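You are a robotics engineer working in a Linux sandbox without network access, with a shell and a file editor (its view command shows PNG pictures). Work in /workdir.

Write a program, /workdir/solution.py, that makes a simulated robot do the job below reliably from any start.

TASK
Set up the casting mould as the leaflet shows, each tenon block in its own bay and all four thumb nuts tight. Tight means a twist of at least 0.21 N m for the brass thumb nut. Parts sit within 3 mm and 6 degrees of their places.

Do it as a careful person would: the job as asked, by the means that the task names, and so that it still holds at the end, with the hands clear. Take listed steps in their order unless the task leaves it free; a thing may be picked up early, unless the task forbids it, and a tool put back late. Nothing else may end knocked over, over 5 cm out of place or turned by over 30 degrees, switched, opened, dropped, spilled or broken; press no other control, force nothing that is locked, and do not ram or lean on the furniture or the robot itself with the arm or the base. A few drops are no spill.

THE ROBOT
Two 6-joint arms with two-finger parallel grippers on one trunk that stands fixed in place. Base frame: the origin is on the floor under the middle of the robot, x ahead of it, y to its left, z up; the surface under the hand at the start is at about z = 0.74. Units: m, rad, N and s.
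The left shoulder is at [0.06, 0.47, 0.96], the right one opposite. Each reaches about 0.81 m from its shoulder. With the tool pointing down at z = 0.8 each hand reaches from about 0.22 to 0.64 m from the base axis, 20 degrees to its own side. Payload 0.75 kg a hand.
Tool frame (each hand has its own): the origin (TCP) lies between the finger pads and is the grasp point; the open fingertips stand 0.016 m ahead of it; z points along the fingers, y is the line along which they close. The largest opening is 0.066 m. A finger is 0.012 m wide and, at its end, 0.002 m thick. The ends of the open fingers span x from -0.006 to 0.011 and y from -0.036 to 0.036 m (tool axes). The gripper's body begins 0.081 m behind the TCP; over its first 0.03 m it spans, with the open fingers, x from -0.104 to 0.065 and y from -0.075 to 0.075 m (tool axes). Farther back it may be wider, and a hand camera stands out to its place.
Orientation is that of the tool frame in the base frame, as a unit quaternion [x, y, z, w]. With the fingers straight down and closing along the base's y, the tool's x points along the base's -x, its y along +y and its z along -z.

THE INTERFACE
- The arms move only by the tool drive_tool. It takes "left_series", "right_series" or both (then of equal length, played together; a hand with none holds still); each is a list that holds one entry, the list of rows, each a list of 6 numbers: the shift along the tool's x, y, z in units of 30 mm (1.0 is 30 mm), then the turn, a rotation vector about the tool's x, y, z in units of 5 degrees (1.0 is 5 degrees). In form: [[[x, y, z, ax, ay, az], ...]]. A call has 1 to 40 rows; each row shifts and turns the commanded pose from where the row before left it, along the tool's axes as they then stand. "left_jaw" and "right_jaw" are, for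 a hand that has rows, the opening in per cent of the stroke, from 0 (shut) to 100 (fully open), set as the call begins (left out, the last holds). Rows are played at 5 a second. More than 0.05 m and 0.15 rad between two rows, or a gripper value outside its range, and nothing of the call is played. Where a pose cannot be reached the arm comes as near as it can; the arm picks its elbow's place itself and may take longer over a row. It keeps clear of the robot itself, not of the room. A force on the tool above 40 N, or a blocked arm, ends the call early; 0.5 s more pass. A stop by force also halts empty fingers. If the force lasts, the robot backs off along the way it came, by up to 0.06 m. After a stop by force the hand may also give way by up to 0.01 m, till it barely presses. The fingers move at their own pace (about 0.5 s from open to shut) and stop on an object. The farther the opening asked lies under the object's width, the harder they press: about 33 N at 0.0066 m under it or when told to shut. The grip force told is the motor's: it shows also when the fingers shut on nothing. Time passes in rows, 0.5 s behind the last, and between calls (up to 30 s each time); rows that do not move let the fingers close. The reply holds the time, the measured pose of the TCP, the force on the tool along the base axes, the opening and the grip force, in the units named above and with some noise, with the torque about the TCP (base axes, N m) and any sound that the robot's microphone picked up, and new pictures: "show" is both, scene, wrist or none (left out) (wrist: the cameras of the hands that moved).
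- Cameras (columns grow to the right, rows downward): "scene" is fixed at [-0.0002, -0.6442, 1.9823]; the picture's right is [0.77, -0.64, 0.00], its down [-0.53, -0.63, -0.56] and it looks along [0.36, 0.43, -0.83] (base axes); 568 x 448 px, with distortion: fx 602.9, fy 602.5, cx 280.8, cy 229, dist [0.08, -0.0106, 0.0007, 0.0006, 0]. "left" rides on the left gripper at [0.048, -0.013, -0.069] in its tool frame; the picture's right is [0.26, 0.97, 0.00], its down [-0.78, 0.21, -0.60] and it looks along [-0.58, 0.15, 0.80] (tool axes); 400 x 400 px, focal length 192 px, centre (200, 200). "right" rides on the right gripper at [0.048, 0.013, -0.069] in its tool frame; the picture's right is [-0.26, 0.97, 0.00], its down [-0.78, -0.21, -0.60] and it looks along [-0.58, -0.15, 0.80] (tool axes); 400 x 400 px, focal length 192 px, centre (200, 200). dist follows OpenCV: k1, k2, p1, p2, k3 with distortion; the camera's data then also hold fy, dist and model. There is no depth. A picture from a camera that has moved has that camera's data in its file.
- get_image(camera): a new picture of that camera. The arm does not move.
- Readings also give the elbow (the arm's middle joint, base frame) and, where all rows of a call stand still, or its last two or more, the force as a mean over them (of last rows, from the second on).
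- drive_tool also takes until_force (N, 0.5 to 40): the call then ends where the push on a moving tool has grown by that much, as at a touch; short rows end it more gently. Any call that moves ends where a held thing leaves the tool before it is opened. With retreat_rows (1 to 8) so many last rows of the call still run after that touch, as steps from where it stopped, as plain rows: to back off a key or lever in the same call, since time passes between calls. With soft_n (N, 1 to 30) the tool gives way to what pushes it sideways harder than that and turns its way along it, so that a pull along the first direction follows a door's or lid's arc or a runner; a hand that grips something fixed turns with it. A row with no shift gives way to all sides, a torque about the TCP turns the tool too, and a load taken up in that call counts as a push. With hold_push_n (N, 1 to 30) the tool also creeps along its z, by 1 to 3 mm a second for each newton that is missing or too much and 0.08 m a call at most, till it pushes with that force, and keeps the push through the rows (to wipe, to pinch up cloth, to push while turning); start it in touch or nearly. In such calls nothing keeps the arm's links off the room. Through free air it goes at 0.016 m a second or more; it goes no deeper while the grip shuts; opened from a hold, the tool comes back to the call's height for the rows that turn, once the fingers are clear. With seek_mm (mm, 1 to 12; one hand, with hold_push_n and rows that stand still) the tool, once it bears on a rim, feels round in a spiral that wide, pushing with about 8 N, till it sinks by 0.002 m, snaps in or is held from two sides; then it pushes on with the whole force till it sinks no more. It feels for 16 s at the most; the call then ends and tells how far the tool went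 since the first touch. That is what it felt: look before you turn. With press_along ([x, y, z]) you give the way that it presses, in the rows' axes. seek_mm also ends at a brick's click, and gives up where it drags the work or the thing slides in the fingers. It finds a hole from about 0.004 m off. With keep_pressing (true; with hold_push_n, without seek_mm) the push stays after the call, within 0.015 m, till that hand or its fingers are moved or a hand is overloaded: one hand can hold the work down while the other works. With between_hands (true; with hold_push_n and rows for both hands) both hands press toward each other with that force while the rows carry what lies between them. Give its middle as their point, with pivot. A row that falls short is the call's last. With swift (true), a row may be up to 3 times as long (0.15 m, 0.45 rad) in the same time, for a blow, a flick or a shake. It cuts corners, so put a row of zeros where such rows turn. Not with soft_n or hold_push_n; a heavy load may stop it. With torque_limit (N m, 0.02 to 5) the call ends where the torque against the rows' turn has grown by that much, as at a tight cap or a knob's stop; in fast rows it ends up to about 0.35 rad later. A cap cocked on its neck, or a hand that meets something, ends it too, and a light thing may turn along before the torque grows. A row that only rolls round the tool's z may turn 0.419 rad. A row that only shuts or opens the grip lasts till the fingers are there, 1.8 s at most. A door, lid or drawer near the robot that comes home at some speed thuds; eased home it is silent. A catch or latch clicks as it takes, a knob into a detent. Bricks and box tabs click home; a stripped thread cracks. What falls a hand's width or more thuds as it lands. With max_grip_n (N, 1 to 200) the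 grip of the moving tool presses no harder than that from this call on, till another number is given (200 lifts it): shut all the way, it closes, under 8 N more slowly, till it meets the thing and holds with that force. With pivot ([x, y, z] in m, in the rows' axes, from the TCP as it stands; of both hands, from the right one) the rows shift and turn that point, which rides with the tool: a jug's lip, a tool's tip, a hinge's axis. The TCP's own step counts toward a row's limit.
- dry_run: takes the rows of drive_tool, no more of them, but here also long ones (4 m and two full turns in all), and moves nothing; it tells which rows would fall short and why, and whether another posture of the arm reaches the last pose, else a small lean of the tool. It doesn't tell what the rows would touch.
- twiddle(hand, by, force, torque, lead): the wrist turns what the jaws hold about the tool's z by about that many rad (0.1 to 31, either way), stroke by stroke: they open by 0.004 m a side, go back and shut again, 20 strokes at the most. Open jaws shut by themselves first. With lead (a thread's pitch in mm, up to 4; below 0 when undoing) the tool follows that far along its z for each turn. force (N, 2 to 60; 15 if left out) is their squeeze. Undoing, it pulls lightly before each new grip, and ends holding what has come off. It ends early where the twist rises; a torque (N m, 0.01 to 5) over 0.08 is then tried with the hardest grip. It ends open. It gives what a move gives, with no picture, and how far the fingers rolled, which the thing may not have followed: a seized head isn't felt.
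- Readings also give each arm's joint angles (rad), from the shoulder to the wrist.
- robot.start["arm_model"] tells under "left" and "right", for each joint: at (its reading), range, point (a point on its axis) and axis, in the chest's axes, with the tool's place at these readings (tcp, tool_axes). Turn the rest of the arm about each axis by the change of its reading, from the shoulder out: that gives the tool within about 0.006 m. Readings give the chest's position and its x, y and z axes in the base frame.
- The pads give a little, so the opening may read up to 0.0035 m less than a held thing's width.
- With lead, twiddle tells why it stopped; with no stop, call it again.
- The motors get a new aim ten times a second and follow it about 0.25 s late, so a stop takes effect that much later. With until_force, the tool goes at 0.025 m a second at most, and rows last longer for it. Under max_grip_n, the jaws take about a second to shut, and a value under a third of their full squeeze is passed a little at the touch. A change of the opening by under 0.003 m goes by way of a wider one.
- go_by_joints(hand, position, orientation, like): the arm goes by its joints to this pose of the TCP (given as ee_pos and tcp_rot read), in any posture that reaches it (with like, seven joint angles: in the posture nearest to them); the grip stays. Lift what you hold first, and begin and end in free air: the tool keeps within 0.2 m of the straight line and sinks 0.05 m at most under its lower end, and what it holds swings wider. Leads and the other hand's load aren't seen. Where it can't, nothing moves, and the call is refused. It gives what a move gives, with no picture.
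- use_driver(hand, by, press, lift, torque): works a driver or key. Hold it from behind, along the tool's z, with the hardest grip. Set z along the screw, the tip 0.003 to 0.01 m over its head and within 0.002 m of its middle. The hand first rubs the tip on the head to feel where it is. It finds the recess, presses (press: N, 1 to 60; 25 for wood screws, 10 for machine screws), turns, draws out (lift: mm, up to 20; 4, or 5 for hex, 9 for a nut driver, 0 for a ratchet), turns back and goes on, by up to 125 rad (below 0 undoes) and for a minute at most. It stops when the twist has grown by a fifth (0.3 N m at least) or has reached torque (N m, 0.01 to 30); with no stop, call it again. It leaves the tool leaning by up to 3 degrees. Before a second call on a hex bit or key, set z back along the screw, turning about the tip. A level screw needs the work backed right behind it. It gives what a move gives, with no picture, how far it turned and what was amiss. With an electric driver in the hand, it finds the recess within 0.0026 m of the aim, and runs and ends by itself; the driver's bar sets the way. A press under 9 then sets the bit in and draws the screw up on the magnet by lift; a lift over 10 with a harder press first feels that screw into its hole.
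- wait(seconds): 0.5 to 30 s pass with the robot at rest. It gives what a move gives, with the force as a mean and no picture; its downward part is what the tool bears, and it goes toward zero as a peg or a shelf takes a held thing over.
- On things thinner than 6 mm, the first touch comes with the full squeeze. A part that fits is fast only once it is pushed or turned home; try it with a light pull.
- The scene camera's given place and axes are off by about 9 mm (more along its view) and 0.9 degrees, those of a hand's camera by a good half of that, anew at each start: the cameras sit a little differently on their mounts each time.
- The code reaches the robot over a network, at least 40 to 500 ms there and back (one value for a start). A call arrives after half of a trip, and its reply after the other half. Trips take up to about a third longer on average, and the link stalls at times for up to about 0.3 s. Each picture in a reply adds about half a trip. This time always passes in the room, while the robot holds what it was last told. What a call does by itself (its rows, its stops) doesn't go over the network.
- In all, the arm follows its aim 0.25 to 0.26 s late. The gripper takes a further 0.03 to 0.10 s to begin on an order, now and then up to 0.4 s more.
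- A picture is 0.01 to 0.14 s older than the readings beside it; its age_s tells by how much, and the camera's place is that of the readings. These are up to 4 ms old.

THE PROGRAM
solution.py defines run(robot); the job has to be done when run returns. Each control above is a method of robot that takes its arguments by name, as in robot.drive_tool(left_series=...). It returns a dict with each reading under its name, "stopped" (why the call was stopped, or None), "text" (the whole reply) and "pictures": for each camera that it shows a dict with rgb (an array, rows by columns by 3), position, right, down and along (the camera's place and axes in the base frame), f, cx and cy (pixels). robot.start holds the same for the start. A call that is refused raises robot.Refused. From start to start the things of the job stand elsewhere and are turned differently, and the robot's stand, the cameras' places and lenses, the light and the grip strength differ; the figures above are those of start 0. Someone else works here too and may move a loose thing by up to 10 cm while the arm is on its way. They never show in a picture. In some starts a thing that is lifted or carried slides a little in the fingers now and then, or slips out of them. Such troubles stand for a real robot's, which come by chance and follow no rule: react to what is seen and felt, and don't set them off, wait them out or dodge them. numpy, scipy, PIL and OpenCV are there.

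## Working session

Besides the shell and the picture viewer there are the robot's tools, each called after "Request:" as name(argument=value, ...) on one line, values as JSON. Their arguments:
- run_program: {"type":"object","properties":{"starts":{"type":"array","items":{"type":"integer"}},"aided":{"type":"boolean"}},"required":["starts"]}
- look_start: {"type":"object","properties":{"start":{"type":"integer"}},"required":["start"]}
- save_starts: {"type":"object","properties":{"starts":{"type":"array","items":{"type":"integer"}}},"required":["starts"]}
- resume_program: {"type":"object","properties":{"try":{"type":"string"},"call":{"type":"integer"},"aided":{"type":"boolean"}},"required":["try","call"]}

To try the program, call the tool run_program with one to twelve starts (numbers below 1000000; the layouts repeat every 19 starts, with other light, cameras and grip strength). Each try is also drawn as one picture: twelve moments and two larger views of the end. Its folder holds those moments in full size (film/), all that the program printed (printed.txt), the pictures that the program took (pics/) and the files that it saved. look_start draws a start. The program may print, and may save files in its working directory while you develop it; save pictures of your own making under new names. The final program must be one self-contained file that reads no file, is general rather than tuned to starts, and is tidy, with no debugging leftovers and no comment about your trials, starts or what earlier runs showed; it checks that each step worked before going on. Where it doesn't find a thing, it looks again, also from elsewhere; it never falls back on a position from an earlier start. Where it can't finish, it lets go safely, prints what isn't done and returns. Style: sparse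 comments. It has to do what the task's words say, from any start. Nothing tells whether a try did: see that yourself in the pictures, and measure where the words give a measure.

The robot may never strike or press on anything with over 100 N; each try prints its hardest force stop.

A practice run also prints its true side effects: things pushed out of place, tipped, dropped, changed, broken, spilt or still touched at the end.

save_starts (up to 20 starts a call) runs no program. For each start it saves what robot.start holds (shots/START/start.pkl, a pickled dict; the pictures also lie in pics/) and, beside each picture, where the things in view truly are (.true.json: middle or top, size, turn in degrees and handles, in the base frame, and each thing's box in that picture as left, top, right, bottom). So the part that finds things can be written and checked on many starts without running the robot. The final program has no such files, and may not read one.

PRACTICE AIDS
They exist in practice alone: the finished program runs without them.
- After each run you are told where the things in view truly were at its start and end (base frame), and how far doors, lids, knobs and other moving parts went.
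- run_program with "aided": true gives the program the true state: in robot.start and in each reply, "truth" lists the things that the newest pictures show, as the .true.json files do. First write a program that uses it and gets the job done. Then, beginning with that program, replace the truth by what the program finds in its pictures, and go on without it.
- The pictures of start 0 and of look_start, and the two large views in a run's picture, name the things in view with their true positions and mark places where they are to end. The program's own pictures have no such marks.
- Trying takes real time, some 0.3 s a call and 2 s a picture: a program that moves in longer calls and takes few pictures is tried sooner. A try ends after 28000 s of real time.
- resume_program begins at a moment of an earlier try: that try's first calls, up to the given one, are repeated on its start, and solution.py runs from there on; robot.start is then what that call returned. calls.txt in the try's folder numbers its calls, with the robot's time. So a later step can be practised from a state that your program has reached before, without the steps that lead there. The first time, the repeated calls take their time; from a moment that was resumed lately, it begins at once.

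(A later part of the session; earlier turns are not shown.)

```bash
cd /workdir; cat src/e_world.py
```

```text
# ---------------------------------------------------------------- finding things

class Sight(View):
    """A view that also knows how strongly each pixel speaks for or against each hue."""

    def sort_colours(self, scene):
        grid = np.mgrid[4:self.size[0]:8, 4:self.size[1]:8].reshape(2, -1).T
        _, stuff, normal, _ = cast(scene + self.hand, self.T[:3, 3], self.rays(grid))
        log = np.log(self.smooth + 12)
        cast_of = log[grid[:, 1], grid[:, 0]] - LOG_COLOUR[stuff]
        wooden = np.isin(stuff, [MATERIAL['table'], MATERIAL['tray']])
        wood = wooden & (normal[:, 2] > 0.9) & (np.ptp(cast_of, axis=1) < 0.3)
        log -= np.median(cast_of[wood], 0) if wood.sum() > 20 else 0
        u, v, light = log[..., 0] - log[..., 1], log[..., 2] - log[..., 1], log.max(2) - np.log(112)
        glare = np.where((self.smooth.max(2) > 225) & (light > 0.65), (-10 * v).clip(0, 0.4), -1)
        scores = {
            'red': (u - 0.50) / 0.12,
            'green': np.minimum(-u - 0.03, -v - 0.1) / 0.07,
            'blue': (cv2.GaussianBlur(v, (0, 0), 0.8) - 0.18) / 0.1,
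            'gold': np.maximum((-v - 0.62) / 0.12, glare),
            'pale': np.minimum.reduce([(0.15 - np.abs(u)) / 0.05, (0.21 - np.abs(v)) / 0.06, (light - 0.05) / 0.1])}
        weight = ((light + 0.9) / 0.3).clip(0, 1)
        dark_grey = (np.hypot(u, v) < 0.17) & (light < -0.35)
        self.hues = {hue: (score.clip(-1, 1) * weight * np.where(dark_grey, 0.3, 1)).astype(np.float32)
                     for hue, score in scores.items()}
        # The plies on the blue block's sides blur to grey, which stands out from wood only.
        wooden = cv2.resize(wooden.reshape(-1, len(range(4, self.size[1], 8))).T.astype(np.uint8), self.size) > 0
        beside_blue = cv2.dilate(cv2.erode(self.hues['blue'], np.ones((2, 2))), np.ones((31, 31))) > 0.5
        plies = beside_blue & (cv2.blur(v - u, (3, 3)) > -0.22) & (cv2.blur(light, (3, 3)) < 0.15)
        self.hues['blue'] = np.where(plies, np.maximum(self.hues['blue'], 0.6 * wooden), self.hues['blue'])
        ply = np.ones([2 * int(1.6 * MM * self.focus[0] / max(self.T[2, 3] - 0.05, 0.07)) + 1] * 2)
        for block in BLOCKS:
            self.hues[block.hue] = cv2.morphologyEx(self.hues[block.hue], cv2.MORPH_CLOSE, ply)

    def coarse_rays(self):
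        return self.rays(np.indices(self.size[::-1] // 2)[::-1].reshape(2, -1).T * 2 + 0.5)

    def render(self, scene):
        """Depth and owner of every pixel, at half resolution."""
        depth, _, _, owner = cast(scene + self.hand, self.T[:3, 3], self.coarse_rays())
        return depth.reshape(self.size[::-1] // 2), owner.reshape(self.size[::-1] // 2)

    def overlap(self, kind, poses, evidence, depth):
        """For each pose of a part: the evidence summed over its outline, and its visible area in pixels."""
        R, p = poses[:, :3, :3].transpose(0, 2, 1), poses[:, None, :3, 3] - self.T[:3, 3]
        points = kind.skin @ R + p
        facing = -np.einsum('nki,nki->nk', kind.normals @ R, points)
        z = np.maximum(points @ self.T[:3, 2], 1e-3)
        pixel = np.rint(self.project(points + self.T[:3, 3])).astype(int)
        x, y = pixel[..., 0].clip(0, self.size[0] - 1), pixel[..., 1].clip(0, self.size[1] - 1)
        seen = (x == pixel[..., 0]) & (y == pixel[..., 1]) & (depth[y // 2, x // 2] > z - 5 * MM)
        area = kind.areas * facing.clip(0) * self.focus[0] ** 2 / z ** 3 * seen
        return (area * evidence[y, x]).sum(1), area.sum(1)


def climb(merit, mean, sigma, count=250, rounds=6):
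    """Maximise by sampling ever more closely about the best samples. Gives the best one and its merit."""
    best = np.array([mean], float)
    for k in range(rounds):
        parents = best[RANDOM.integers(len(best), size=count)]
        swarm = np.vstack([best, parents + RANDOM.standard_normal(parents.shape) * sigma * 0.55 ** k])
        merits = merit(swarm)
        best = swarm[np.argsort(-merits)[:12]]
    return best[0], merits.max()


def poses_of(positions, R):
    T = np.tile(np.eye(4), (len(positions), 1, 1))
    T[:, :3, 3], T[:, :3, :3] = positions, R
    return T


def turns_by(vectors):
    return Rotation.from_rotvec(vectors).as_matrix()


class Ground:
    """Heights of whatever a thing could rest on, round a point."""

    def __init__(self, scene, centre):
        self.corner = centre[:2] - 0.15
        xy = self.corner + np.indices((101, 101)).reshape(2, -1).T * 3 * MM
        eye = np.array([*centre[:2], 20.0])
        rays = np.column_stack([xy, np.zeros(len(xy))]) - eye
        depth = cast([body for body in scene if body not in STUD_BODIES + [CLIPS]], eye, rays)[0]
        self.heights = np.where(np.isfinite(depth), eye[2] * (1 - depth), TABLE_Z).reshape(101, 101)

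    def __call__(self, points):
        cell = np.rint((points[..., :2] - self.corner) / (3 * MM)).astype(int).clip(0, 100)
        return self.heights[cell[..., 0], cell[..., 1]]


def overlaps(kind, poses, seen):
    return sum(np.array(view.overlap(kind, poses, evidence, depth)) for view, evidence, depth in seen)


def best_resting(kind, R, near, ground, seen):
    """Where a part that lies in the attitude R covers the most evidence."""
    def poses(x):
        return poses_of(np.column_stack([x[:, :2], ground(x) + kind.depth(R)]), turns_by(x[:, 2:] * UP) @ R)

    sigma = np.array([*[0.004 + 0.2 * kind.half.max()] * 2, 1.8 if kind.is_round or kind is END_WALL else 1.0])
    effort = (70, 5) if kind.is_round else (150, 7)
    x, _ = climb(lambda x: overlaps(kind, poses(x), seen)[0], (*near[:2], 0), sigma, *effort)
    return poses(x[None])[0]


def best_leaning(kind, start, slant, ground, seen):
    """The pose near a first guess, at any tilt, in which a part touches the ground and covers the most evidence."""
    def poses(x):
        return poses_of(start[:3, 3] + x[:, :3], turns_by(x[:, 3:]) @ start[:3, :3])

    def merit(x):
        T = poses(x)
        rim = kind.rim @ T[:, :3, :3].transpose(0, 2, 1) + T[:, None, :3, 3]
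        afloat = np.abs((rim[..., 2] - ground(rim)).min(1))
        score, area = overlaps(kind, T, seen)
        return score / (area.mean() + 1) - 0.015 * (afloat / MM - 1.5).clip(0)

    return poses(climb(merit, np.zeros(6), np.r_[[3 * MM] * 3, [1.5 * slant] * 3], 120, 6)[0][None])[0]


def lying_flat(kind, T, ground):
    """The nearest pose in which a part rests on level ground."""
    up = T[2, :3]
    if kind.is_round:
        ups = [np.r_[unit(up[:2] + 1e-9) * norm(R[2, :2]), (R @ turn[:3, :3])[2, 2]]
               for R in kind.rests for turn in kind.turns]
    else:
        ups = [sign * axis for axis in np.eye(3) if axis @ kind.half < 0.05 for sign in (1, -1)]
    axis = T[:3, :3] @ max(ups, key=lambda candidate: candidate @ up)
    R = rot(unit(np.cross(axis, UP)) * np.arccos(min(axis[2], 1))) @ T[:3, :3]
    level = np.percentile(ground(apply(pose(T[:3, 3], R), kind.rim * 0.9)), 95)
    return pose((*T[:2, 3], level + kind.depth(R)), R)


def find_tray(picture):
    """The working frame in the base frame, from a picture that shows the tray and the plate."""
    view, cell = Sight(picture), 6 * MM
    x, y = np.meshgrid(np.arange(0.0, 1.1, cell), np.arange(-0.8, 0.8, cell), indexing='ij')
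    pixels = view.project(np.dstack([x, y, np.full_like(x, TRAY_HEIGHT + 8 * MM)]))
    log = np.log(view.colours(pixels) + 12)
    yellowish = (log[..., 1] - log[..., 2]).clip(-0.1, 0.5)
    light = log[..., 1] - np.median(log[..., 1])
    wood = (yellowish * (light + 0.3).clip(0, 0.8) * view.inside(pixels)).astype(np.float32)
    gx, gy = np.meshgrid(np.arange(-40, 41) * cell, np.arange(-80, 81) * cell, indexing='ij')
    best = (-1, None)
    for yaw in np.arange(-24, 25, 3) * DEG:
        local = np.dstack([gx, gy, 0 * gx]) @ rot_z(yaw)
        on_tray, on_plate = (((local > body.shape.low) & (local < body.shape.high))[..., :2].all(2)
                             for body in (TRAY, PLATE))
        match = cv2.matchTemplate(wood, (on_tray & ~on_plate).astype(np.float32), cv2.TM_CCOEFF_NORMED)
        i, j = np.unravel_index(match.argmax(), match.shape)
        if match[i, j] > best[0]:
            best = (match[i, j], pose((x[i + 40, j + 80], y[i + 40, j + 80], TRAY_HEIGHT), rot_z(yaw)))
    told, view.T = view.T, inv(best[1]) @ view.T
    _, fit = locate_camera(view, FURNITURE, spread(10, 0.9))
    ahead = view.project([[0, 0, 0], [0, 0.1, 0], [0, -0.1, 0]])
    view.T = told
    middle, left, right = view.on_level(ahead, TRAY_HEIGHT)
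    return pose(middle, rot_z(np.arctan2(right[0] - left[0], left[1] - right[1]))), fit


class World:
    """What is known of the things on the table."""

    def __init__(self):
        self.parts = []

    def scene(self, *without):
        return [body for body in FURNITURE + self.parts if body not in without]

    def loose(self, kind):
        return [part for part in self.parts if part.kind is kind and part.seat is None]

    def find_leaflet(self, views):
        strip = np.array([(0, y, h) for y in range(-205, 206, 10) for h in (-12, 8, 20, 40)]) * MM @ LEAFLET_LEAN.T
        sign = np.tile([-1, 1, 1, 1], len(strip) // 4)
        seen = [(view, view.render(self.scene(LEAFLET, TABLE))[0]) for view in views]

        def merit(x):
            points = strip @ turns_by(x[:, 2:] * UP).transpose(0, 2, 1) + (x * [1, 1, 0] - 7 * MM * UP)[:, None]
            total = 0
            for view, depth in seen:
                pixel = view.project(points)
                u, v = np.rint(pixel).astype(int).clip(0, view.size - 1).transpose(2, 0, 1)
                total += (view.hues['pale'][v, u] * sign * view.inside(pixel) * np.isinf(depth[v // 2, u // 2])).sum(1)
            return total

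        x, _ = climb(merit, (0.2, 0.0, 0.0), np.array([0.015, 0.1, 3 * DEG]), 600, 7)
        LEAFLET.T = pose((*x[:2], -7 * MM), rot_z(x[2]))
        locate_body(LEAFLET, views, self.scene(), spread((5, 8, 1), (0.1, 0.5, 1.2)))

    def coverage(self, part, view):
        """The share of a part's visible outline that has its hue, and that outline's area."""
        hue = view.hues[part.kind.hue]
        points = apply(part.T, part.kind.skin)
        facing = ((part.kind.normals @ part.T[:3, :3].T) * (view.T[:3, 3] - points)).sum(1)
        z = (points - view.T[:3, 3]) @ view.T[:3, 2]
        pixel = view.project(points)
        seen = (facing > 0) & view.inside(pixel, 1) & (z > 0.02)
        if seen.any():
            seen[seen] = cast(self.scene(part) + view.hand, view.T[:3, 3], points[seen] - view.T[:3, 3])[0] > 0.99
        if not seen.any():
            return 0.0, 0.0
        area = (part.kind.areas * facing * view.focus[0] ** 2 / z ** 3)[seen]
        x, y = np.rint(pixel[seen]).astype(int).T
        return np.average(hue[y, x] > 0, weights=area * (0.1 + np.abs(hue[y, x]))), area.sum()

    def coverage_in(self, part, views):
        share, area = np.array([self.coverage(part, view) for view in views]).T
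        return share @ area / max(area.sum(), 1)

    def missing(self):
        return [kind for kind in KINDS if sum(part.kind is kind for part in self.parts) < kind.count]

    def check_racks(self, views):
        for kind, T in RACKED:
            self.parts.append(Part(kind, T.copy()))
        for part in self.parts[::-1]:
            part.fit = locate_body(part, views, self.scene(), spread((1, 2, 0.2), (0.3, 0.3, 0.7)))[1]
            part.racked = True
            if part.fit < 0.22 or self.coverage_in(part, views) < 0.4:
                self.parts.remove(part)

    def absorb(self, view, *spared):
        """Forget the parts that a view shows to be gone, and add those that it shows anew."""
        for part in [part for part in self.parts if part.seat is None and part not in spared]:
            share, area = self.coverage(part, view)
            distance = norm(part.T[:3, 3] - view.T[:3, 3])
            if area > max(2 * part.kind.quarter * (view.focus[0] / distance) ** 2, 60) and distance < 0.45:
                if share < 0.2:
                    self.parts.remove(part)
                elif len(part.views) == 1:
                    self.refit(part, part.views + [view])
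        settled = [part.kind for part in self.parts if part.racked or part.seat]
        self.discover(view, [kind for kind in KINDS if settled.count(kind) < kind.count])

    def discover(self, view, kinds):
        """Add parts of some kinds where a view shows blobs of their hue that nothing known accounts for."""
        scene = self.scene()
        depth, owner = view.render(scene)
        hit = view.T[:3, 3] + view.coarse_rays() * depth.reshape(-1, 1).clip(0, 9)
        near = ((hit > [-0.3, -0.66, -0.02]) & (hit < [0.36, 0.5, 0.2])).all(1).reshape(depth.shape)
        barred = ~near | (owner >= len(scene)) | (owner == scene.index(LEAFLET))
        for hue in ('blue', 'green', 'red', 'pale', 'gold'):
            sought = [kind for kind in kinds if kind.hue == hue]
            if not sought:
                continue
            alike = [k for k, body in enumerate(scene) if body in STUD_BODIES
                     or isinstance(body, Part) and (body.kind.hue == hue or hue in ('pale', 'gold'))]
            known = cv2.dilate((barred | np.isin(owner, alike)).astype(np.uint8), np.ones((3, 3))) > 0
            evidence = np.where(known.repeat(2, 0).repeat(2, 1), view.hues[hue].clip(max=0), view.hues[hue])
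            count, labels, stats, _ = cv2.connectedComponentsWithStats(
                cv2.morphologyEx((evidence > 0.1).astype(np.uint8), cv2.MORPH_OPEN, np.ones((2, 2))))
            for k in sorted(range(1, count), key=lambda k: -stats[k, 4])[:10]:
                blob = np.argwhere((labels == k) & (evidence > 0))[:, ::-1]
                for _ in range(3):
                    part = self.explain(view, sought, blob, evidence, depth) if len(blob) > 14 else None
                    if part is None:
                        break
                    rim = np.rint(view.project(apply(part.T, part.kind.rim))).clip(-9999, 9999).astype(np.int32)
                    covered = cv2.fillConvexPoly(np.zeros(evidence.shape, np.uint8), cv2.convexHull(rim), 1)
                    taken = cv2.dilate(covered, np.ones((5, 5))) > 0
                    evidence[taken] = evidence[taken].clip(max=0)
                    blob = blob[evidence[blob[:, 1], blob[:, 0]] > 0]

    def explain(self, view, kinds, blob, evidence, depth):
        """Add the resting part that best covers a blob of unexplained pixels, if any does."""
        middle = blob[norm(blob - blob.mean(0), axis=1).argmin()]
        ray, distance = view.rays(middle)[0], depth[middle[1] // 2, middle[0] // 2]
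        foot, scale = view.T[:3, 3] + ray * distance, (view.focus[0] / distance) ** 2
        kinds = [kind for kind in kinds if len(blob) > 0.8 * kind.quarter * scale]
        if not kinds:
            return None
        ground, seen, found = Ground(self.scene(), foot), [(view, cv2.GaussianBlur(evidence, (0, 0), 0.8), depth)], []
        for kind in kinds:
            for R in kind.rests:
                T = best_resting(kind, R, foot + ray * kind.depth(R) / ray[2], ground, seen)
                score, area = overlaps(kind, T[None], seen)[:, 0]
                if score > max(0.3 * area, 10) and area > 1.2 * kind.quarter * scale:
                    found.append((score * (1 if R is kind.rests[0] else 0.85), kind, T))
        if not found:
            return None
        _, kind, T = max(found, key=lambda entry: entry[0])
        part, before = Part(kind, T), self.parts
        rivals = self.crossing(part)
        if any(rival.seat or rival.kind.quarter > kind.quarter for rival in rivals):
            return None
        self.parts = [other for other in before if other not in rivals] + [part]
        if self.refit(part, [view]) < max([0.15] + [0.8 * rival.fit for rival in rivals if rival.kind is kind]):
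            self.parts = before
            return None
        return part

    def crossing(self, part):
        """The other parts that would share a part's space."""
        return [other for other in self.parts if other is not part and any(
            clearance(apply(a.T, a.kind.skin * 0.6), [b]) < 0 for a, b in ((part, other), (other, part)))]

    def review(self, views, parts=None):
        """Fit each loose part to the views that show it best, and drop the doubtful and the surplus ones."""
        for part in parts or [part for part in self.parts if part.seat is None and not part.racked]:
            area = np.array([self.coverage(part, view)[1] for view in views])
            best = [views[k] for k in np.argsort(-area)[:4] if area[k] > 0.08 * area.max()]
            if not best or self.refit(part, best, thorough=True) < 0.15 or self.coverage_in(part, views) < 0.4:
                self.parts.remove(part)
        self.prune()

    def prune(self):
        """Drop surplus and clashing parts, beginning with those that only one view has shown."""
        for part in sorted(self.parts, key=lambda part: (len(part.views) != 1, part.fit)):
            surplus = sum(other.kind is part.kind for other in self.parts) > part.kind.count
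            if part.seat is None and not part.racked and (surplus or self.crossing(part)):
                self.parts.remove(part)

    def refit(self, part, views, thorough=False):
        """Sharpen a loose part's pose in some views. Gives the support that its edges find."""
        kind, scene, start = part.kind, self.scene(), part.T
        part.views, part.racked = views, False
        ground, slant, results = Ground(self.scene(part), start[:3, 3]), np.clip(0.2 / kind.half.max(), 2, 15), []

        def is_level(T):
            return np.ptp(ground(T[:3, 3] + (kind.rim @ T[:3, :3].T) * np.linspace(0.3, 1, 4)[:, None, None])) < 2 * MM

        def settle(T):
            part.T = lying_flat(kind, T, ground)
            fit = locate_body(part, views, scene, spread((3, 3, 0.3), (0.2, 0.2, slant)))[1]
            results.append((fit, 0.06 * is_level(part.T) + 0.03 * (part.T[2, 2] > 0.9), part.T))
            return fit * is_level(part.T)

        def polish(T):
            part.T = T
            fit = locate_body(part, views, scene, spread(2, slant * 0.4))[1]
            results.append((fit, -0.25 * is_level(part.T), part.T))

        if settle(start) < 0.45 or thorough:
            seen = [(view, *self.evidence_for(part, view)) for view in views]
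            rested = [best_resting(kind, R, start[:3, 3], ground, seen) for R in kind.rests]
            order = np.argsort(-overlaps(kind, np.array(rested), seen)[0])
            for T in rested:
                settle(T)
            if kind in BLOCKS or kind is END_WALL:
                settle(rested[0] @ pose(R=rot_z(np.pi if kind is END_WALL else np.pi / 2)))
            if not all(map(is_level, [start, rested[0]])) or max(result[0] for result in results) < 0.3:
                polish(start)
                for T in (start, rested[0], rested[order[0] or order[1]]):
                    polish(best_leaning(kind, T, slant * DEG, ground, seen))
            scores = overlaps(kind, np.array([T for *_, T in results]), seen)[0]
            shares = scores / max(scores.max(), 1)
            results = [(fit, bonus + share, T) for (fit, bonus, T), share in zip(results, shares)]
        part.fit, _, T = max(results, key=lambda result: result[0] + result[1])
        part.T = kind.upright(T)
        if kind is END_WALL:
            self.check_slots(part, views)
        elif kind in BLOCKS and abs(T[2, 0]) < 0.7:
            top = max((kind.upright(T @ pose(R=rot_x(a))) for a in (0, np.pi / 2)), key=lambda face: face[2, 2])
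            part.T = top @ pose(R=rot_x(np.pi / 2 * (self.stripes(top, part.views) > 0.06)))
        return part.fit

    def confirm(self, part, view):
        """Refit a loose part with a close view. Gives whether it is still about there."""
        share, area = self.coverage(part, view)
        if area < 150:
            return True
        if share > 0.65:
            if part.racked:
                locate_body(part, [view], self.scene(), spread((1, 1, 0.2), (0.3, 0.3, 0.7)))
            else:
                self.refit(part, [view] + part.views[:2])
        there = share > 0.65 and self.support(part, view) > 0.3 and self.coverage(part, view)[0] > 0.7
        if not there and share > 0.2:
            there = self.refit(part, [view], thorough=True) > 0.2 and self.coverage(part, view)[0] > 0.6
        if not there:
            self.parts.remove(part)
        elif part.kind is NUT and abs(part.T[2, 2]) > 0.97:
            self.check_hub(part, view)
        return there

    def check_hub(self, nut, view):
        """Find which way up a nut lies. Its hub shows only faintly, but with the hub up its disc lies lower."""
        seen, place, fits, poses = nut.T, nut.T[:3, 3], [], []
        for T, play in ((pose(place), 0.3), (pose(place, rot_x(np.pi)), 0.3), (pose(place - 3 * MM * UP), 4)):
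            nut.T = T
            fits.append(locate_body(nut, [view], self.scene(), spread((3, 3, play), 0.2))[1])
            poses.append(nut.T)
        hub_up = fits[1] - fits[0] + 0.03 * (place[2] - nut.T[2, 3]) / MM > 0.05
        nut.T = seen if hub_up == (seen[2, 2] < 0) else poses[int(hub_up)]

    def check_slots(self, wall, views):
        """Turn an end wall round if the views show its slots on its other side. Gives whether they do."""
        believed, scene, merits = wall.T, self.scene(wall) + [wall], np.zeros(2)
        turn = np.kron(np.eye(2), believed[:3, :3])
        for k in range(2):
            wall.T = believed @ pose(R=rot_z(k * np.pi))
            locate_body(wall, views, scene, turn @ spread((4, 1, 1), 0.5) @ turn.T)
            for view in views:
                edges = Edges(view, [wall], scene + view.hand, 3.0)
                x, y, _ = apply(inv(wall.T), edges.point).T / MM
                in_slot = (np.abs(x[:, None] - SLOTS).min(1) < 5.6) & (y > 0)
                merits[k] += (edges.support() - 0.1) * edges.weight @ in_slot
        backward = merits[1] > merits[0] + 3
        wall.T = wall.T if backward else believed
        return backward

    def support(self, body, view):
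        """How well a body's edges lie on those of a picture, from 0 to 1."""
        edges = Edges(view, [body], self.scene(body) + [body] + view.hand, 3.0)
        return float(np.average(edges.support(), weights=edges.weight)) if len(edges.point) else 0.0

    def judge(self, part, views, fits, poses):
        """Merits of some poses of a part, from the support of their edges and the hue within their outlines."""
        score, area = np.zeros((2, len(poses)))
        for view in views:
            evidence, depth = self.evidence_for(part, view)
            for k, T in enumerate(poses):
                shown = view.render([Body(part.shape, T)])[0] < depth
                score[k], area[k] = score[k] + evidence[::2, ::2][shown].sum(), area[k] + shown.sum()
        return fits + score / max(area.mean(), 30) * (0.1 if part.kind.hue in ('pale', 'gold') else 0.5)

    def is_seated(self, part, seat, views):
        """Whether a part is in a seat, as it is unless the views show it elsewhere or not at all."""
        kind, believed, slant = part.kind, part.T, np.clip(0.1 / part.kind.half.max(), 1, 5)
        part.T = seat.T.copy()
        if sum(self.coverage(part, view)[1] for view in views) < 120:
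            return True
        found = []
        for T, cov in ((seat.T, spread((0.7, 0.7, 0.2), 0.3 * slant)), (believed, spread(3, 2 * slant))):
            part.T = T.copy()
            found.append((locate_body(part, views, self.scene(), cov)[1], part.T))
        part.T = found[0][1]
        shown = self.coverage_in(part, views) > 0.45
        if not shown or found[0][0] < 0.25:
            part.T = believed
            found.append((self.refit(part, views, thorough=True), part.T))
        merits = self.judge(part, views, *zip(*found))
        merits[0] += 0.08 if shown else -1
        part.fit, part.T = found[merits.argmax()]
        if kind is END_WALL and not any(other.kind is BAY_WALL and other.seat for other in self.parts):
            self.check_slots(part, views)
        astray = norm(apply(kind.nearest(part.T, seat.T), kind.rim) - apply(seat.T, kind.rim), axis=1).max()
        return shown and astray < (5 if kind is NUT else 3) * MM

    def evidence_for(self, part, view):
        """A view's evidence for a part, less what other parts account for, and the depth of what may hide it."""
        scene = self.scene(part, TABLE)
        depth, owner = view.render(scene)
        hue = view.hues[part.kind.hue]
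        alike = [k for k, body in enumerate(scene)
                 if body is LEAFLET or body in self.parts and body.kind.hue == part.kind.hue]
        known = np.isin(owner, alike).repeat(2, 0).repeat(2, 1)
        return cv2.GaussianBlur(np.where(known, hue.clip(max=0), hue), (0, 0), 0.8), depth

    @staticmethod
    def stripes(T, views):
        """Contrast of the plies across a block's upper face. They show on its sides, not on its top."""
        x, y = np.meshgrid(np.linspace(-15, 15, 9), np.linspace(-11, 11, 33), indexing='ij')
        points, found = apply(T, np.dstack([x, y, np.full_like(x, 16)]) * MM), [0.0]
        for view in views:
            to_face, pixels = points.reshape(-1, 3) - view.T[:3, 3], view.project(points)
            if view.inside(pixels).all() and norm(pixels[4, 0] - pixels[4, -1]) > 12:
                if (cast(view.hand, view.T[:3, 3], to_face)[0] > 1).all():
                    profile = np.median(np.log(view.colours(pixels) + 12).mean(2), 0)
                    ticks = np.arange(len(profile))
                    found.append((profile - np.polyval(np.polyfit(ticks, profile, 4), ticks)).std())
        return np.median(found[1:] or found)
```

```bash
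cd /workdir; cat src/g_plan.py
```

```text
# ---------------------------------------------------------------- planning

# The wall on the left and the plate that carries the arms, in the base frame.
ROOM = Body(Shape().span((0, 1000), (640, 800), (700, 1400), 'none').span((-200, 196), (-700, 700), (700, 846), 'none'))
HANDS = {}
FOREARM_POINTS = np.array(list(itertools.product((-35, 35), (-35, 35), range(0, 301, 50)))) * MM


def hand_at(T, opening):
    key = int(round(opening))
    if key not in HANDS:
        HANDS[key] = hand_points(key)
    return apply(T, HANDS[key])


def leaning(heading, tilt, roll=0.0):
    return rot_z(heading) @ rot_y(-tilt) @ DOWN @ rot_z(roll)


def room_at(arm, q, opening, scene, most=0.03):
    """Clearance of the hand and its load in a posture."""
    T = arm.tool(q)
    points = np.vstack([hand_at(T, opening), apply(arm.links(q)[1], FOREARM_POINTS)])
    if arm.held:
        points = np.vstack([points, apply(T @ arm.grip, np.vstack([arm.held.kind.rim, arm.held.kind.skin]))])
    return clearance(points, scene + [ROOM], most)


def route(arm, start, end, opening, scene, margin=0.025):
    """Postures that lead from one to another clear of everything, or None."""
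    ends = [room_at(arm, q, opening, scene) for q in (start, end)]
    places = [arm.tool(q)[:3, 3] for q in (start, end)]

    def is_clear(a, b):
        for q in ramp(a, b, 0.018):
            away = [norm(arm.tool(q)[:3, 3] - place) for place in places]
            wanted = min(margin, *(room - 3 * MM + 0.15 * d for room, d in zip(ends, away)))
            if room_at(arm, q, opening, scene, wanted + MM) < wanted:
                return False
        return True

    def drawn_in(q, share):
        return np.r_[q[0], q[1:3] + share * (PARKED[1:3] + [0.2, 0.3] - q[1:3]), q[3:]]

    def raised(q, angle):
        return q - [0, angle, 0, 0, 0, 0]

    middle = (start + end) / 2
    ways = [[]] + [[raised(middle, a)] for a in (0.08, 0.2, 0.35)]
    ways += [[raised(start, a), raised(end, a)] for a in (0.1, 0.2, 0.35)]
    for share, a in itertools.product((0.25, 0.5, 1.0), (0.0, 0.15, 0.4)):
        ways += [[drawn_in(raised(q, a), share) for q in vias] for vias in ([middle], [start, end])]
        ways += [[raised(start, a), drawn_in(start, share), drawn_in(end, share), raised(end, a)]] * (a > 0)
    for vias in ways:
        stations = [start] + vias + [end]
        if all(is_clear(a, b) for a, b in zip(stations, stations[1:])):
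            return stations[1:]
    return None


def in_sight(arm, q, sights, scene):
    """The share of some points that the hand's camera would see from a posture."""
    camera = arm.camera(q)[0]
    local = apply(inv(camera), sights)
    framed = (np.abs(local[:, 0]) < 0.8 * local[:, 2]) & (np.abs(local[:, 1] + 0.4 * local[:, 2]) < 0.48 * local[:, 2])
    return np.mean(framed & (cast(scene, camera[:3, 3], sights - camera[:3, 3])[0] > 1 - 0.012 / local[:, 2]))


def viewpoint(arm, sights, distances, scene, swing=0.0, tilt=10 * DEG, rolls=(0.0,), across=np.zeros(3)):
    """A posture from which the hand's camera sees some points, looking across a direction if it can, or None."""
    target, camera = np.mean(sights, 0), nudged(arm.mount, arm.errors[12:])
    toward = target - arm.base[:3, 3]
    swings, tilts, rolls, distances = np.array(list(itertools.product(
        np.arange(-90, 91, 15) * DEG, np.arange(-30, 61, 10) * DEG, rolls, distances))).T
    R = np.array([leaning(np.arctan2(toward[1], toward[0]) + a, b, c) for a, b, c in zip(swings, tilts, rolls)])
    spots = apply(camera, distances[:, None] * unit(np.array([0, -0.3, 1])))
    poses = poses_of(target - np.einsum('nij,nj->ni', R, spots), R)
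    q = arm.solve(poses)
    cost = strain(q) + 2 * (swings - swing) ** 2 + 2 * (tilts - tilt) ** 2 + 0.3 * rolls ** 2
    cost += 12 * (distances - distances.min()) + 5 * (unit(target - (poses @ camera)[:, :3, 3]) @ across) ** 2
    best = (np.inf, None)
    for k in np.argsort(cost)[:250]:
        if cost[k] >= best[0]:
            break
        if room_at(arm, q[k], 66, scene) > 0.028:
            seen = in_sight(arm, q[k], sights, scene)
            if seen and cost[k] + 5 * (1 - seen) < best[0]:
                best = (cost[k] + 5 * (1 - seen), q[k])
    return best[1]


BULK = hand_points(10)[ConvexHull(hand_points(10)).vertices]
SKEWS = list(itertools.product((0, -7, 7), repeat=2))
STUD_TOPS = np.array([(x, y, STUD_TOP - down) for x, y in STUDS for down in (2, 12, 22)]) * MM
HOVER = 0.045


class Grasps:
    """The ways to hold a kind of part: the tool's poses in the part's frame, the widths in mm, and costs."""

    def __init__(self, kind):
        rows = []
        for axis, along, across in self.pinches(kind):
            long, short = (k for k in range(3) if k != axis)
            closing, step = np.eye(3)[axis], 5 if kind.is_round else 10
            for sign, angle in itertools.product((1,) if kind.is_round else (1, -1), np.arange(0, 360, step) * DEG):
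                ahead = rot(closing * angle) @ np.eye(3)[short]
                R = np.column_stack([np.cross(sign * closing, ahead), sign * closing, ahead])
                for u, w in itertools.product(along, across):
                    point = (u * np.eye(3)[long] + w * np.eye(3)[short]) * MM
                    if kind is NUT or w * ahead[short] <= 0 and (kind not in BLOCKS or u * ahead[long] <= 0):
                        shallow = (w - 2.8) / 2.5 if kind is NUT else w * MM / kind.half[short]
                        cost = 0.35 * (u / (12 if kind in BLOCKS else 30)) ** 2 + 0.5 * shallow ** 2
                        rows.append((pose(point - R @ PINCH, R), 2 * kind.half[axis] / MM, cost))
        self.tools, self.widths, self.costs = (np.array(column) for column in zip(*rows))

    @staticmethod
    def pinches(kind):
        """For each axis that the fingers may close along: where they may pinch, along and across the part (mm)."""
        def both(*values):
            return sorted({sign * value for value in values for sign in (1, -1)})

        if kind in BLOCKS:
            return [(0, both(0, 7), both(0, 7)), (1, both(0, 10), both(0, 7)), (2, both(0, 10), both(0, 7))]
        return {END_WALL: [(1, both(0, 8, 39, 47, 54), both(8, 15))],
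                BAY_WALL: [(1, both(0, 12, 24, 36, 46, 55, 63), both(7, 14))],
                BAR: [(1, both(0, 15, 30, 45), both(0, 1.5, 3))],
                WASHER: [(1, [0], both(0, 1.5, 3))],
                NUT: [(1, [0], [0, 2, 4])]}[kind]


GRASPS = {kind: Grasps(kind) for kind in KINDS}


def spun(kind, T):
    return [T @ pose(R=rot_z(a * DEG)) for a in range(0, 360, 10 if kind.is_round else 360)]


def hand_room(T, opening, scene, most):
    """Clearance of the hand, where the bulk behind the fingers needs four times as much as they do."""
    points = hand_at(np.eye(4), opening)
    near = points[:, 2] > -0.035
    points = apply(T, points)
    room = clearance(points[near], scene, most)
    if room > -3 * MM:
        stud_tops = clearance(apply(PLATE.T, STUD_TOPS), [Body(HAND_BULK, T)], 4 * abs(most) + 4 * MM) - 3 * MM
        bulk = clearance(points[~near], scene, min(stud_tops, 4 * abs(most)))
        room = min(room, bulk, bulk / 4)
    return room


class Site:
    """Poses that a part may have, and what it costs each arm to be there with each grasp."""

    def __init__(self, arms, kind, poses, surcharges, scene, gaps, rise, margin, tools=None, skews=SKEWS[:1], sag=0.0):
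        self.kind, self.scene, self.gaps, self.margin, self.sag = kind, scene + [ROOM], gaps, margin, sag
        self.widths, self.known = GRASPS[kind].widths, {}
        self.tools = GRASPS[kind].tools if tools is None else tools
        twists = np.array([pose(PINCH) @ pose(R=rot(np.array([a, 0, b]) * DEG)) @ pose(-PINCH) for a, b in skews])
        self.poses, self.twists = np.repeat(poses, len(skews), 0), np.tile(twists, (len(poses), 1, 1))
        surcharges = np.add.outer(surcharges * np.ones(len(poses)), 0.15 * norm(skews, axis=1)).ravel()
        self.cost = np.full((len(arms), len(self.poses), len(self.tools)), np.inf, np.float32)
        for k, (where, twist) in enumerate(zip(self.poses, self.twists)):
            T = where @ self.tools @ twist
            bottom = where[2, 3] - kind.depth(where[:3, :3])
            lean = np.arccos(-T[:, 2, 2].clip(-1, 1))
            fine = (lean < 66 * DEG) & ((T[:, 2, :3] @ TIPS.T).min(1) + T[:, 2, 3] > bottom - (tools is not None))
            fine &= (T[:, 2, :3] @ BULK.T).min(1) + T[:, 2, 3] > TABLE_Z
            low, high = T[fine], T[fine] + pose(rise * UP) - np.eye(4)
            for a, arm in enumerate(arms):
                self.cost[a, k, fine] = (np.maximum(strain(arm.solve(low)), strain(arm.solve(high)))
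                                         + 0.6 * lean[fine] ** 2 + surcharges[k])

    def tool(self, k, n):
        return self.poses[k] @ self.tools[n] @ self.twists[k]

    def allows(self, k, n, width=None):
        """The widest opening that leaves the hand room, or 0; then that grasp is struck off."""
        if (k, n) not in self.known:
            T, width, margin = shifted(self.tool(k, n), -self.sag * UP), width or self.widths[n], self.margin
            scene = self.scene + [Body(self.kind.shape, self.poses[k])]
            fits = hand_room(T, width, self.scene, margin) >= margin
            openings = [min(width + 2 * side, 66) for side in self.gaps if fits]
            self.known[k, n] = next((o for o in openings if hand_room(T, o, scene, margin) >= margin), 0)
            if not self.known[k, n]:
                self.cost[:, k, n] = np.inf
        return self.known[k, n]

    def best(self, a, n, width=None):
        """The cheapest pose that an arm can serve with a grasp, or None."""
        while np.isfinite(self.cost[a, :, n].min()):
            k = self.cost[a, :, n].argmin()
            if self.allows(k, n, width):
                return k
        return None


def seat_site(arms, seat, scene, margin, tools=None):
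    """The poses in which a part may be let go: in its seat, or far enough in to slide the rest of the way."""
    kind, poses, surcharges = seat.kind, [], []
    ways = {BAY_WALL: [(29, 0), (31, 4), (31, -4), (34, 6), (34, -6), (36, 8), (36, -8)],
            BAR: [(0, 0), (3, 0), (8, 0)], WASHER: [(0, 0), (2, 0), (6, 0)]}
    for drop, tilt in ways.get(kind, [(0, 0), (1.5, 0)]):
        middle = pose(((seat.entry + drop * MM) / 2 - kind.half[2]) * UP)
        T = seat.T @ middle @ pose(R=rot_x(tilt * DEG)) @ inv(middle) @ pose(drop * MM * UP)
        alike = [same for turn in kind.turns for same in spun(kind, T @ turn)]
        poses += alike
        surcharges += [abs(drop - 29 * (kind is BAY_WALL)) / 12 + abs(tilt) / 8] * len(alike)
    sag = 2.5 * MM * (margin > MM and not kind.is_round)
    return Site(arms, kind, poses, np.array(surcharges), scene, (6, 4, 2.5), 0.03, margin, tools, sag=sag)


def staging_site(arms, kind, scene, margin, tools=None):
    """Free, level places where a part can be put down to be taken anew."""
    rests = [turn[:3, :3] for turn in kind.turns]
    if kind in BLOCKS:
        rests = [rot_x(a * DEG) for a in range(0, 360, 90)]
    elif kind is NUT:
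        rests += [rot_y(np.pi / 2), rot_y(-np.pi / 2)]
    options = [(R, 2.0 * (kind.is_round and abs(R[2, 2]) < 0.5), kind.depth(R)) for R in rests]
    if tools is not None:
        as_held = [leaning(0, tilt * DEG) @ tools[0, :3, :3].T for tilt in (0, 25, 50)]
        options += [(R, 4 + 150 * kind.depth(R), kind.depth(R)) for R in as_held]
        tips = apply(tools[0], TIPS)
        options = [(R, cost, max(depth, margin + MM - (tips @ R[2]).min())) for R, cost, depth in options]
    spots = [(x, y) for y in (-40, 40, -120, 120, -200, 200, -290, 290) for x in (-185, -225)]
    spots += [(x, y) for y in (-290, 250) for x in (-50, 40)]
    things, parts = [body for body in scene if body is not TABLE], [body for body in scene if isinstance(body, Part)]
    poses, surcharges, used = [], [], []
    for spot in np.array(spots) * MM:
        level = level_under(np.r_[spot, 0.2], FURNITURE)
        if len(used) > 6 or any(norm(spot - other) < 0.06 for other in used):
            continue
        for yaw, (R, cost, depth) in itertools.product(range(0, 360, 30), options):
            T = pose((*spot, level + depth), rot_z(yaw * DEG) @ R)
            outline = apply(T, kind.rim)
            outline[:, 2] = level + 0.008
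            if (outline[:, 0].min() > -0.29 and clearance(outline, things, 0.02) > (0.018 if level < -MM else 0.007)
                    and clearance(outline, parts) > 0.02):
                poses, surcharges = poses + [T], surcharges + [cost]
        used += [spot] * any(np.allclose(T[:2, 3], spot) for T in poses)
    return Site(arms, kind, np.reshape(poses, (-1, 4, 4)), np.array(surcharges), scene, (8, 5), HOVER, margin, tools)


class Plan:
    """The first leg of a part's way: who takes it how, and whether to its seat or a stop. Or it is only shoved."""

    def __init__(self, cost, arm, tool, width, opening, direct=False, stop=None, shove=None):
        self.cost, self.arm, self.tool, self.width, self.opening = cost, arm, tool, width, opening
        self.direct, self.stop, self.shove, self.is_awkward = direct, stop, shove, cost > 10


def direct_plan(arms, source, target, costs):
    total = source.cost.min(1) + 1.5 * target.cost.min(1) + costs
    while np.isfinite(total.min()):
        a, n = np.unravel_index(total.argmin(), total.shape)
        k = source.best(a, n) if target.best(a, n) is not None else None
        cost = source.cost[a, :, n].min() + 1.5 * target.cost[a, :, n].min() + costs[n]
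        if k is not None and cost <= total[a, n]:
            return Plan(cost, arms[a], source.tool(k, n), source.widths[n], source.allows(k, n), True)
        total[a, n] = cost if k is not None else np.inf
    return None


def staged_plan(arms, source, staging, target, costs, stops):
    """The cheapest way to the seat with so many stops on the table."""
    for site in (source, target):
        if all([site.best(a, n) is None for a, n in np.argwhere(np.isfinite(site.cost.min(1)))]):
            return None
    while len(staging.poses):
        holding, resting = [1.5 * target.cost.min(1) + costs], []
        for _ in range(stops):
            resting.append((staging.cost + holding[-1][:, None]).min((0, 2)) + 2.0)
            holding.append((staging.cost + resting[-1][:, None]).min(1) + 0.5 * costs)
        total = source.cost.min(1) + holding.pop()
        if not np.isfinite(total.min()):
            break
        first = a, n = np.unravel_index(total.argmin(), total.shape)
        visits = []
        while resting:
            k = (staging.cost[a, :, n] + resting.pop()).argmin()
            visits.append((k, n))
            a, n = np.unravel_index((staging.cost[:, k] + holding.pop()).argmin(), total.shape)
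            visits.append((k, n))
        if all([staging.allows(*visit) for visit in visits]):
            (a, n), k = first, source.best(*first)
            return Plan(total.min(), arms[a], source.tool(k, n), source.widths[n], source.allows(k, n),
                        stop=staging.poses[visits[0][0]])
    return None


def awkward_plan(arms, part, scene):
    """A shallow or askew hold on a part that no regular grasp reaches, to carry it to a better place."""
    kind, plans = part.kind, []
    arm = min(arms, key=lambda arm: norm(arm.base[:3, 3] - part.T[:3, 3]))
    outward = part.T[:3, 3] - arm.base[:3, 3]
    pad = np.array([(x, 0, z) for x in np.linspace(-2, 7, 5) for z in (15.5, 13, 10, 7)]) * MM

    def hold(x, axis):
        R = rot_z(x[0]) @ rot_x(x[1]) @ leaning(0, x[2], np.pi * (x[6] > 0))
        closing = R[:, 1] @ part.T[:3, :3]
        normal = unit(closing * [1, 1, 0]) if kind.is_round else np.eye(3)[axis]
        T = pose(apply(part.T, x[3:6] - normal * (x[3:6] @ normal)) - R @ PINCH, R)
        skew, width = np.arccos(min(abs(closing @ normal), 1)), 2 * kind.half[axis] / MM
        return T, normal, skew, width, min(width + 9 + 40 * skew, 66)

    def bite(T, normal, side):
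        """How far the pad on one side reaches over the face that it is to press on (mm)."""
        points = apply(inv(part.T) @ T, pad + [0, side, 0])
        inside = kind.half - np.abs(points)
        if kind.is_round:
            return np.minimum(inside[:, 2], 0.6 * kind.half[0] - np.abs(points @ np.cross(UP, normal))).max() / MM
        return inside[:, normal == 0].min(1).max() / MM

    def merit(x, axis):
        T, normal, skew, _, opening = hold(x, axis)
        q, depth = arm.solve(T), min(bite(T, normal, side * kind.half[axis]) for side in (-0.7, 0.7))
        beyond = np.maximum(q - UPPER, LOWER - q) + 0.015
        flaws = 200 * beyond.clip(0).sum() + 2 * max(3.5 - depth, 0) + 30 * max(skew - 0.45, 0)
        value = 0.3 * min(depth, 6) - 3 * skew - 20 * norm(x[3:6]) - 0.5 * x[2] ** 2 - flaws
        if flaws > 8:
            return value - 8
        room = min(hand_room(T, opening, scene + [ROOM, part], 2 * MM), hand_room(T, opening - 8, scene, 2 * MM)) / MM
        return value + min(room, 4 * room)

    for axis in [1] if kind.is_round else [k for k in range(3) if kind.half[k] < 0.025 and abs(part.T[2, k]) < 0.7]:
        for _ in range(3):
            x, value = climb(lambda swarm: np.array([merit(x, axis) for x in swarm]),
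                             (np.arctan2(outward[1], outward[0]), 0, 0.55, *(0.6 * kind.half * part.T[2, :3]), -0.7),
                             np.array([0.7, 0.2, 0.25, *(0.45 * kind.half), 1]), 600, 9)
            T, _, _, width, opening = hold(x, axis)
            if value > -2 and np.isfinite(strain(arm.solve(T))):
                plans.append(Plan(20 - value, arm, T, width, opening))
    return min(plans, key=lambda plan: plan.cost, default=None)


def shove_goal(arms, part, way, scene):
    """The shortest slide in one direction that leaves a part easy to grasp, and its cost; or None."""
    kind, level, outline = part.kind, level_under(part.T[:3, 3], scene), apply(part.T, part.kind.rim)
    outline[:, 2] = outline[:, 2].clip(level + 5 * MM)
    room = clearance(outline, scene + [ROOM], 2 * MM) - MM
    for length in np.arange(1, 16) * 0.01:
        T = shifted(part.T, length * way)
        blocked = clearance(outline + length * way, scene + [ROOM], 2 * MM) < room
        if blocked or abs(level_under(T[:3, 3], scene) - level) > 2 * MM:
            break
        if round(length * 100) % 3 == 0:
            site = Site(arms, kind, spun(kind, shifted(T, -0.012 * way))[::2], 0, scene, (9, 6), HOVER, 1.4 * MM)
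            costs = site.cost + GRASPS[kind].costs
            for _, k, n in np.argwhere(costs < 2.4)[np.argsort(costs[costs < 2.4])[:150]]:
                if site.allows(k, n):
                    return length * way, costs[:, k, n].min() + 20 * length
    return None


def rakes(part, way):
    """Tool poses that set a fingertip behind a part, each after its cost and with the jaw's opening."""
    across, heading, rim = np.cross(UP, way), np.arctan2(way[1], way[0]), apply(part.T, part.kind.rim)
    for share in (0, -0.25, 0.25, -0.5, 0.5):
        eye = part.T[:3, 3] + share * np.ptp(rim @ across) / 2 * across - 0.2 * way
        (distance,), _, (normal,), _ = cast([part], eye, way[None])
        if normal @ way > -0.75:
            continue
        edge = eye + distance * way
        edge[2] = rim[norm((rim - edge)[:, :2], axis=1) < 0.025, 2].max()
        for side, tilt, opening in itertools.product((-1, 1), np.arange(-55, 56, 10) * DEG, (66, 0)):
            R = leaning(heading + side * np.pi / 2, tilt)
            corner = min(TIPS @ R.T, key=lambda tip: tip[2]) - opening / 2 * MM * way
            cost = 3 * share ** 2 + 4 * (1 + normal @ way) + tilt ** 2 + 0.5 * (not opening)
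            for depth, behind in itertools.product((3, 4.5, 7), (1, 2, 4, 7)):
                yield cost + 6 / depth + 1 / behind, pose(edge - (behind * way + depth * UP) * MM - corner, R), opening


def shove_plan(arms, part, scene):
    """A stroke of one fingertip that slides a part out of a tight spot, or None."""
    best = (np.inf, None)
    for heading in np.arange(0, 360, 15) * DEG:
        way = rot_z(heading + yaw_of(part.T) * (not part.kind.is_round))[:, 0]
        options = list(rakes(part, way))
        goal = options and shove_goal(arms, part, way, scene)
        if not goal:
            continue
        (shift, onward), (costs, tools, openings) = goal, map(np.array, zip(*options))
        stations = (0 * way, 0.5 * shift, shift, HOVER * UP)
        for arm in arms:
            total = costs + onward + np.max([strain(arm.solve(tools + pose(step) - np.eye(4))) for step in stations], 0)
            for k in np.argsort(total)[:400]:
                if total[k] >= best[0]:
                    break
                T, opening = tools[k], openings[k]
                later = (hand_room(shifted(T, step), opening, scene + [ROOM], MM) > 0.5 * MM for step in stations[1:])
                if hand_room(T, opening, scene + [ROOM, part], MM) > 0.5 * MM and all(later):
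                    best = (total[k], Plan(22 if part.kind is NUT else 18, arm, T, 0, opening, shove=shift))
    return best[1]


def plan_for(arms, part, seat, scene, quick=False):
    """How to begin bringing a part to its seat, or None. A dear direct way is weighed against ways with stops."""
    kind, costs = part.kind, GRASPS[part.kind].costs
    shove = part.misses > (3 if kind is NUT else 1) and shove_plan(arms, part, scene)
    if shove:
        return shove
    for margin in (1.4 * MM, 0.6 * MM):
        source = Site(arms, kind, spun(kind, part.T), 0, scene, (9, 6, 4), HOVER, margin, skews=SKEWS)
        target = seat_site(arms, seat, scene, margin)
        plans = [direct_plan(arms, source, target, costs)]
        if quick:
            return plans[0]
        if plans[0] is None or plans[0].cost > 4:
            staging = staging_site(arms, kind, scene, margin)
            for stops in (1, 2, 3):
                if stops == 1 or not any(plans):
                    plans.append(staged_plan(arms, source, staging, target, costs, stops))
        if any(plans):
            return min(filter(None, plans), key=lambda plan: plan.cost)
    plans = filter(None, [awkward_plan(arms, part, scene), shove_plan(arms, part, scene)])
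    return min(plans, key=lambda plan: plan.cost, default=None)


def meeting(giver, taker, seat, scene):
    """The pose in which a held part is to pass to the other hand, and that hand's grasp in the part's frame."""
    kind, grasps, middle = seat.kind, GRASPS[seat.kind], (giver.base[:3, 3] + taker.base[:3, 3]) / 2
    poses = np.array([pose(middle + (x, 0, z), rot_z(yaw * DEG) @ rot_y(pitch * DEG) @ rot_x(roll * DEG))
                      for x, z, yaw, pitch, roll in itertools.product(
                          (0.24, 0.29), (-0.12, -0.06), (-30, 0, 30, 150, 180, 210), (0, -25, 25), range(45, 360, 90))])
    q = giver.solve(poses @ inv(giver.grip))
    costs = strain(q) + 10 * poses[:, 2, 3] + 3 * poses[:, 2, 0] ** 2
    roomy = [k for k in np.argsort(costs)[:60] if np.isfinite(costs[k]) and room_at(giver, q[k], 66, scene) > 0.02][:24]
    site = Site([taker], kind, poses[roomy], costs[roomy], scene, (11,), 0, 3 * MM)
    target, staging = seat_site([taker], seat, scene, 1.4 * MM), staging_site([taker], kind, scene, 1.4 * MM)
    hand = [Body(hand_shape(66), inv(giver.grip))]

    def onward():
        return np.minimum(target.cost[0].min(0), 4 + staging.cost[0].min(0, initial=np.inf))

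    while roomy:
        before = onward()
        total = site.cost[0] + 3 * grasps.costs + before
        k, n = np.unravel_index(total.argmin(), total.shape)
        if not np.isfinite(total[k, n]):
            break
        standoff = taker.solve(site.tool(k, n) @ pose(-0.06 * UP))
        if min(clearance(hand_at(grasps.tools[n], grasps.widths[n] + extra), hand) for extra in (0, 22)) < 7 * MM:
            site.cost[0, :, n] = np.inf
        elif strain(standoff) > 1.5 or room_at(taker, standoff, 66, scene + giver.bodies(q[roomy[k]])) < 0.015:
            site.cost[0, k, n] = np.inf
        elif site.allows(k, n):
            if target.best(0, n) is None and len(staging.poses):
                staging.best(0, n)
            if onward()[n] == before[n]:
                return site.poses[k], grasps.tools[n], target.cost[0, :, n].min() < 6
    raise Trouble(f'the {kind.name} cannot be passed to the other hand')


class Stroke:
    """The longest clockwise sweep that an arm can make round a nut, leaning its hand where the nut is far off."""

    STEP = 7.5 * DEG

    def __init__(self, arms, seat, scene):
        self.seat, self.veer, self.idle = seat, np.zeros(3), 0.0
        options = self.arcs(arms, scene, 1.6, 0.7, 2 * MM) or self.arcs(arms, scene, 2.5, 0.55, 0.5 * MM)
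        if not options:
            raise Trouble('no hand has room to turn the nut')
        _, self.arm, self.long, outward = max(options, key=lambda option: option[0])
        last = min(max(outward, 5), len(self.long) - 1)
        self.short = self.long[max(last - 5, 0):last + 1]

    def arcs(self, arms, scene, most_strain, least_bend, margin):
        """The sweeps that are within reach and clear, each with its merit, its arm and where it points outward."""
        options, lower = [], self.seat.place[2, 3] - (NUT_DOWN - 2) * MM
        for arm, lean in itertools.product(arms, np.arange(0, 69, 4) * DEG):
            outward = self.seat.T[:3, 3] - arm.base[:3, 3]
            heading = np.arctan2(outward[1], outward[0])
            attitudes = np.array([leaning(heading - k * self.STEP, lean) for k in range(-12, 13)])
            tools = self.tools(attitudes)
            q = arm.solve(tools)
            fine = [reached and hand_room(shifted(T, -lower * UP), 44, scene, 3 * MM) > margin
                    for reached, T in zip((strain(q) < most_strain) & (q[:, 2] > least_bend), tools)]
            for arc in (list(steps) for clear, steps in itertools.groupby(range(25), fine.__getitem__) if clear):
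                if len(arc) > 4:
                    options.append((len(arc) - 3 * lean - 2 * strain(q[arc]).mean(), arm, attitudes[arc], 12 - arc[0]))
        return options

    def tools(self, attitudes):
        return poses_of(self.seat.T[:3, 3] + 4 * MM * UP - attitudes @ PINCH, attitudes)
```

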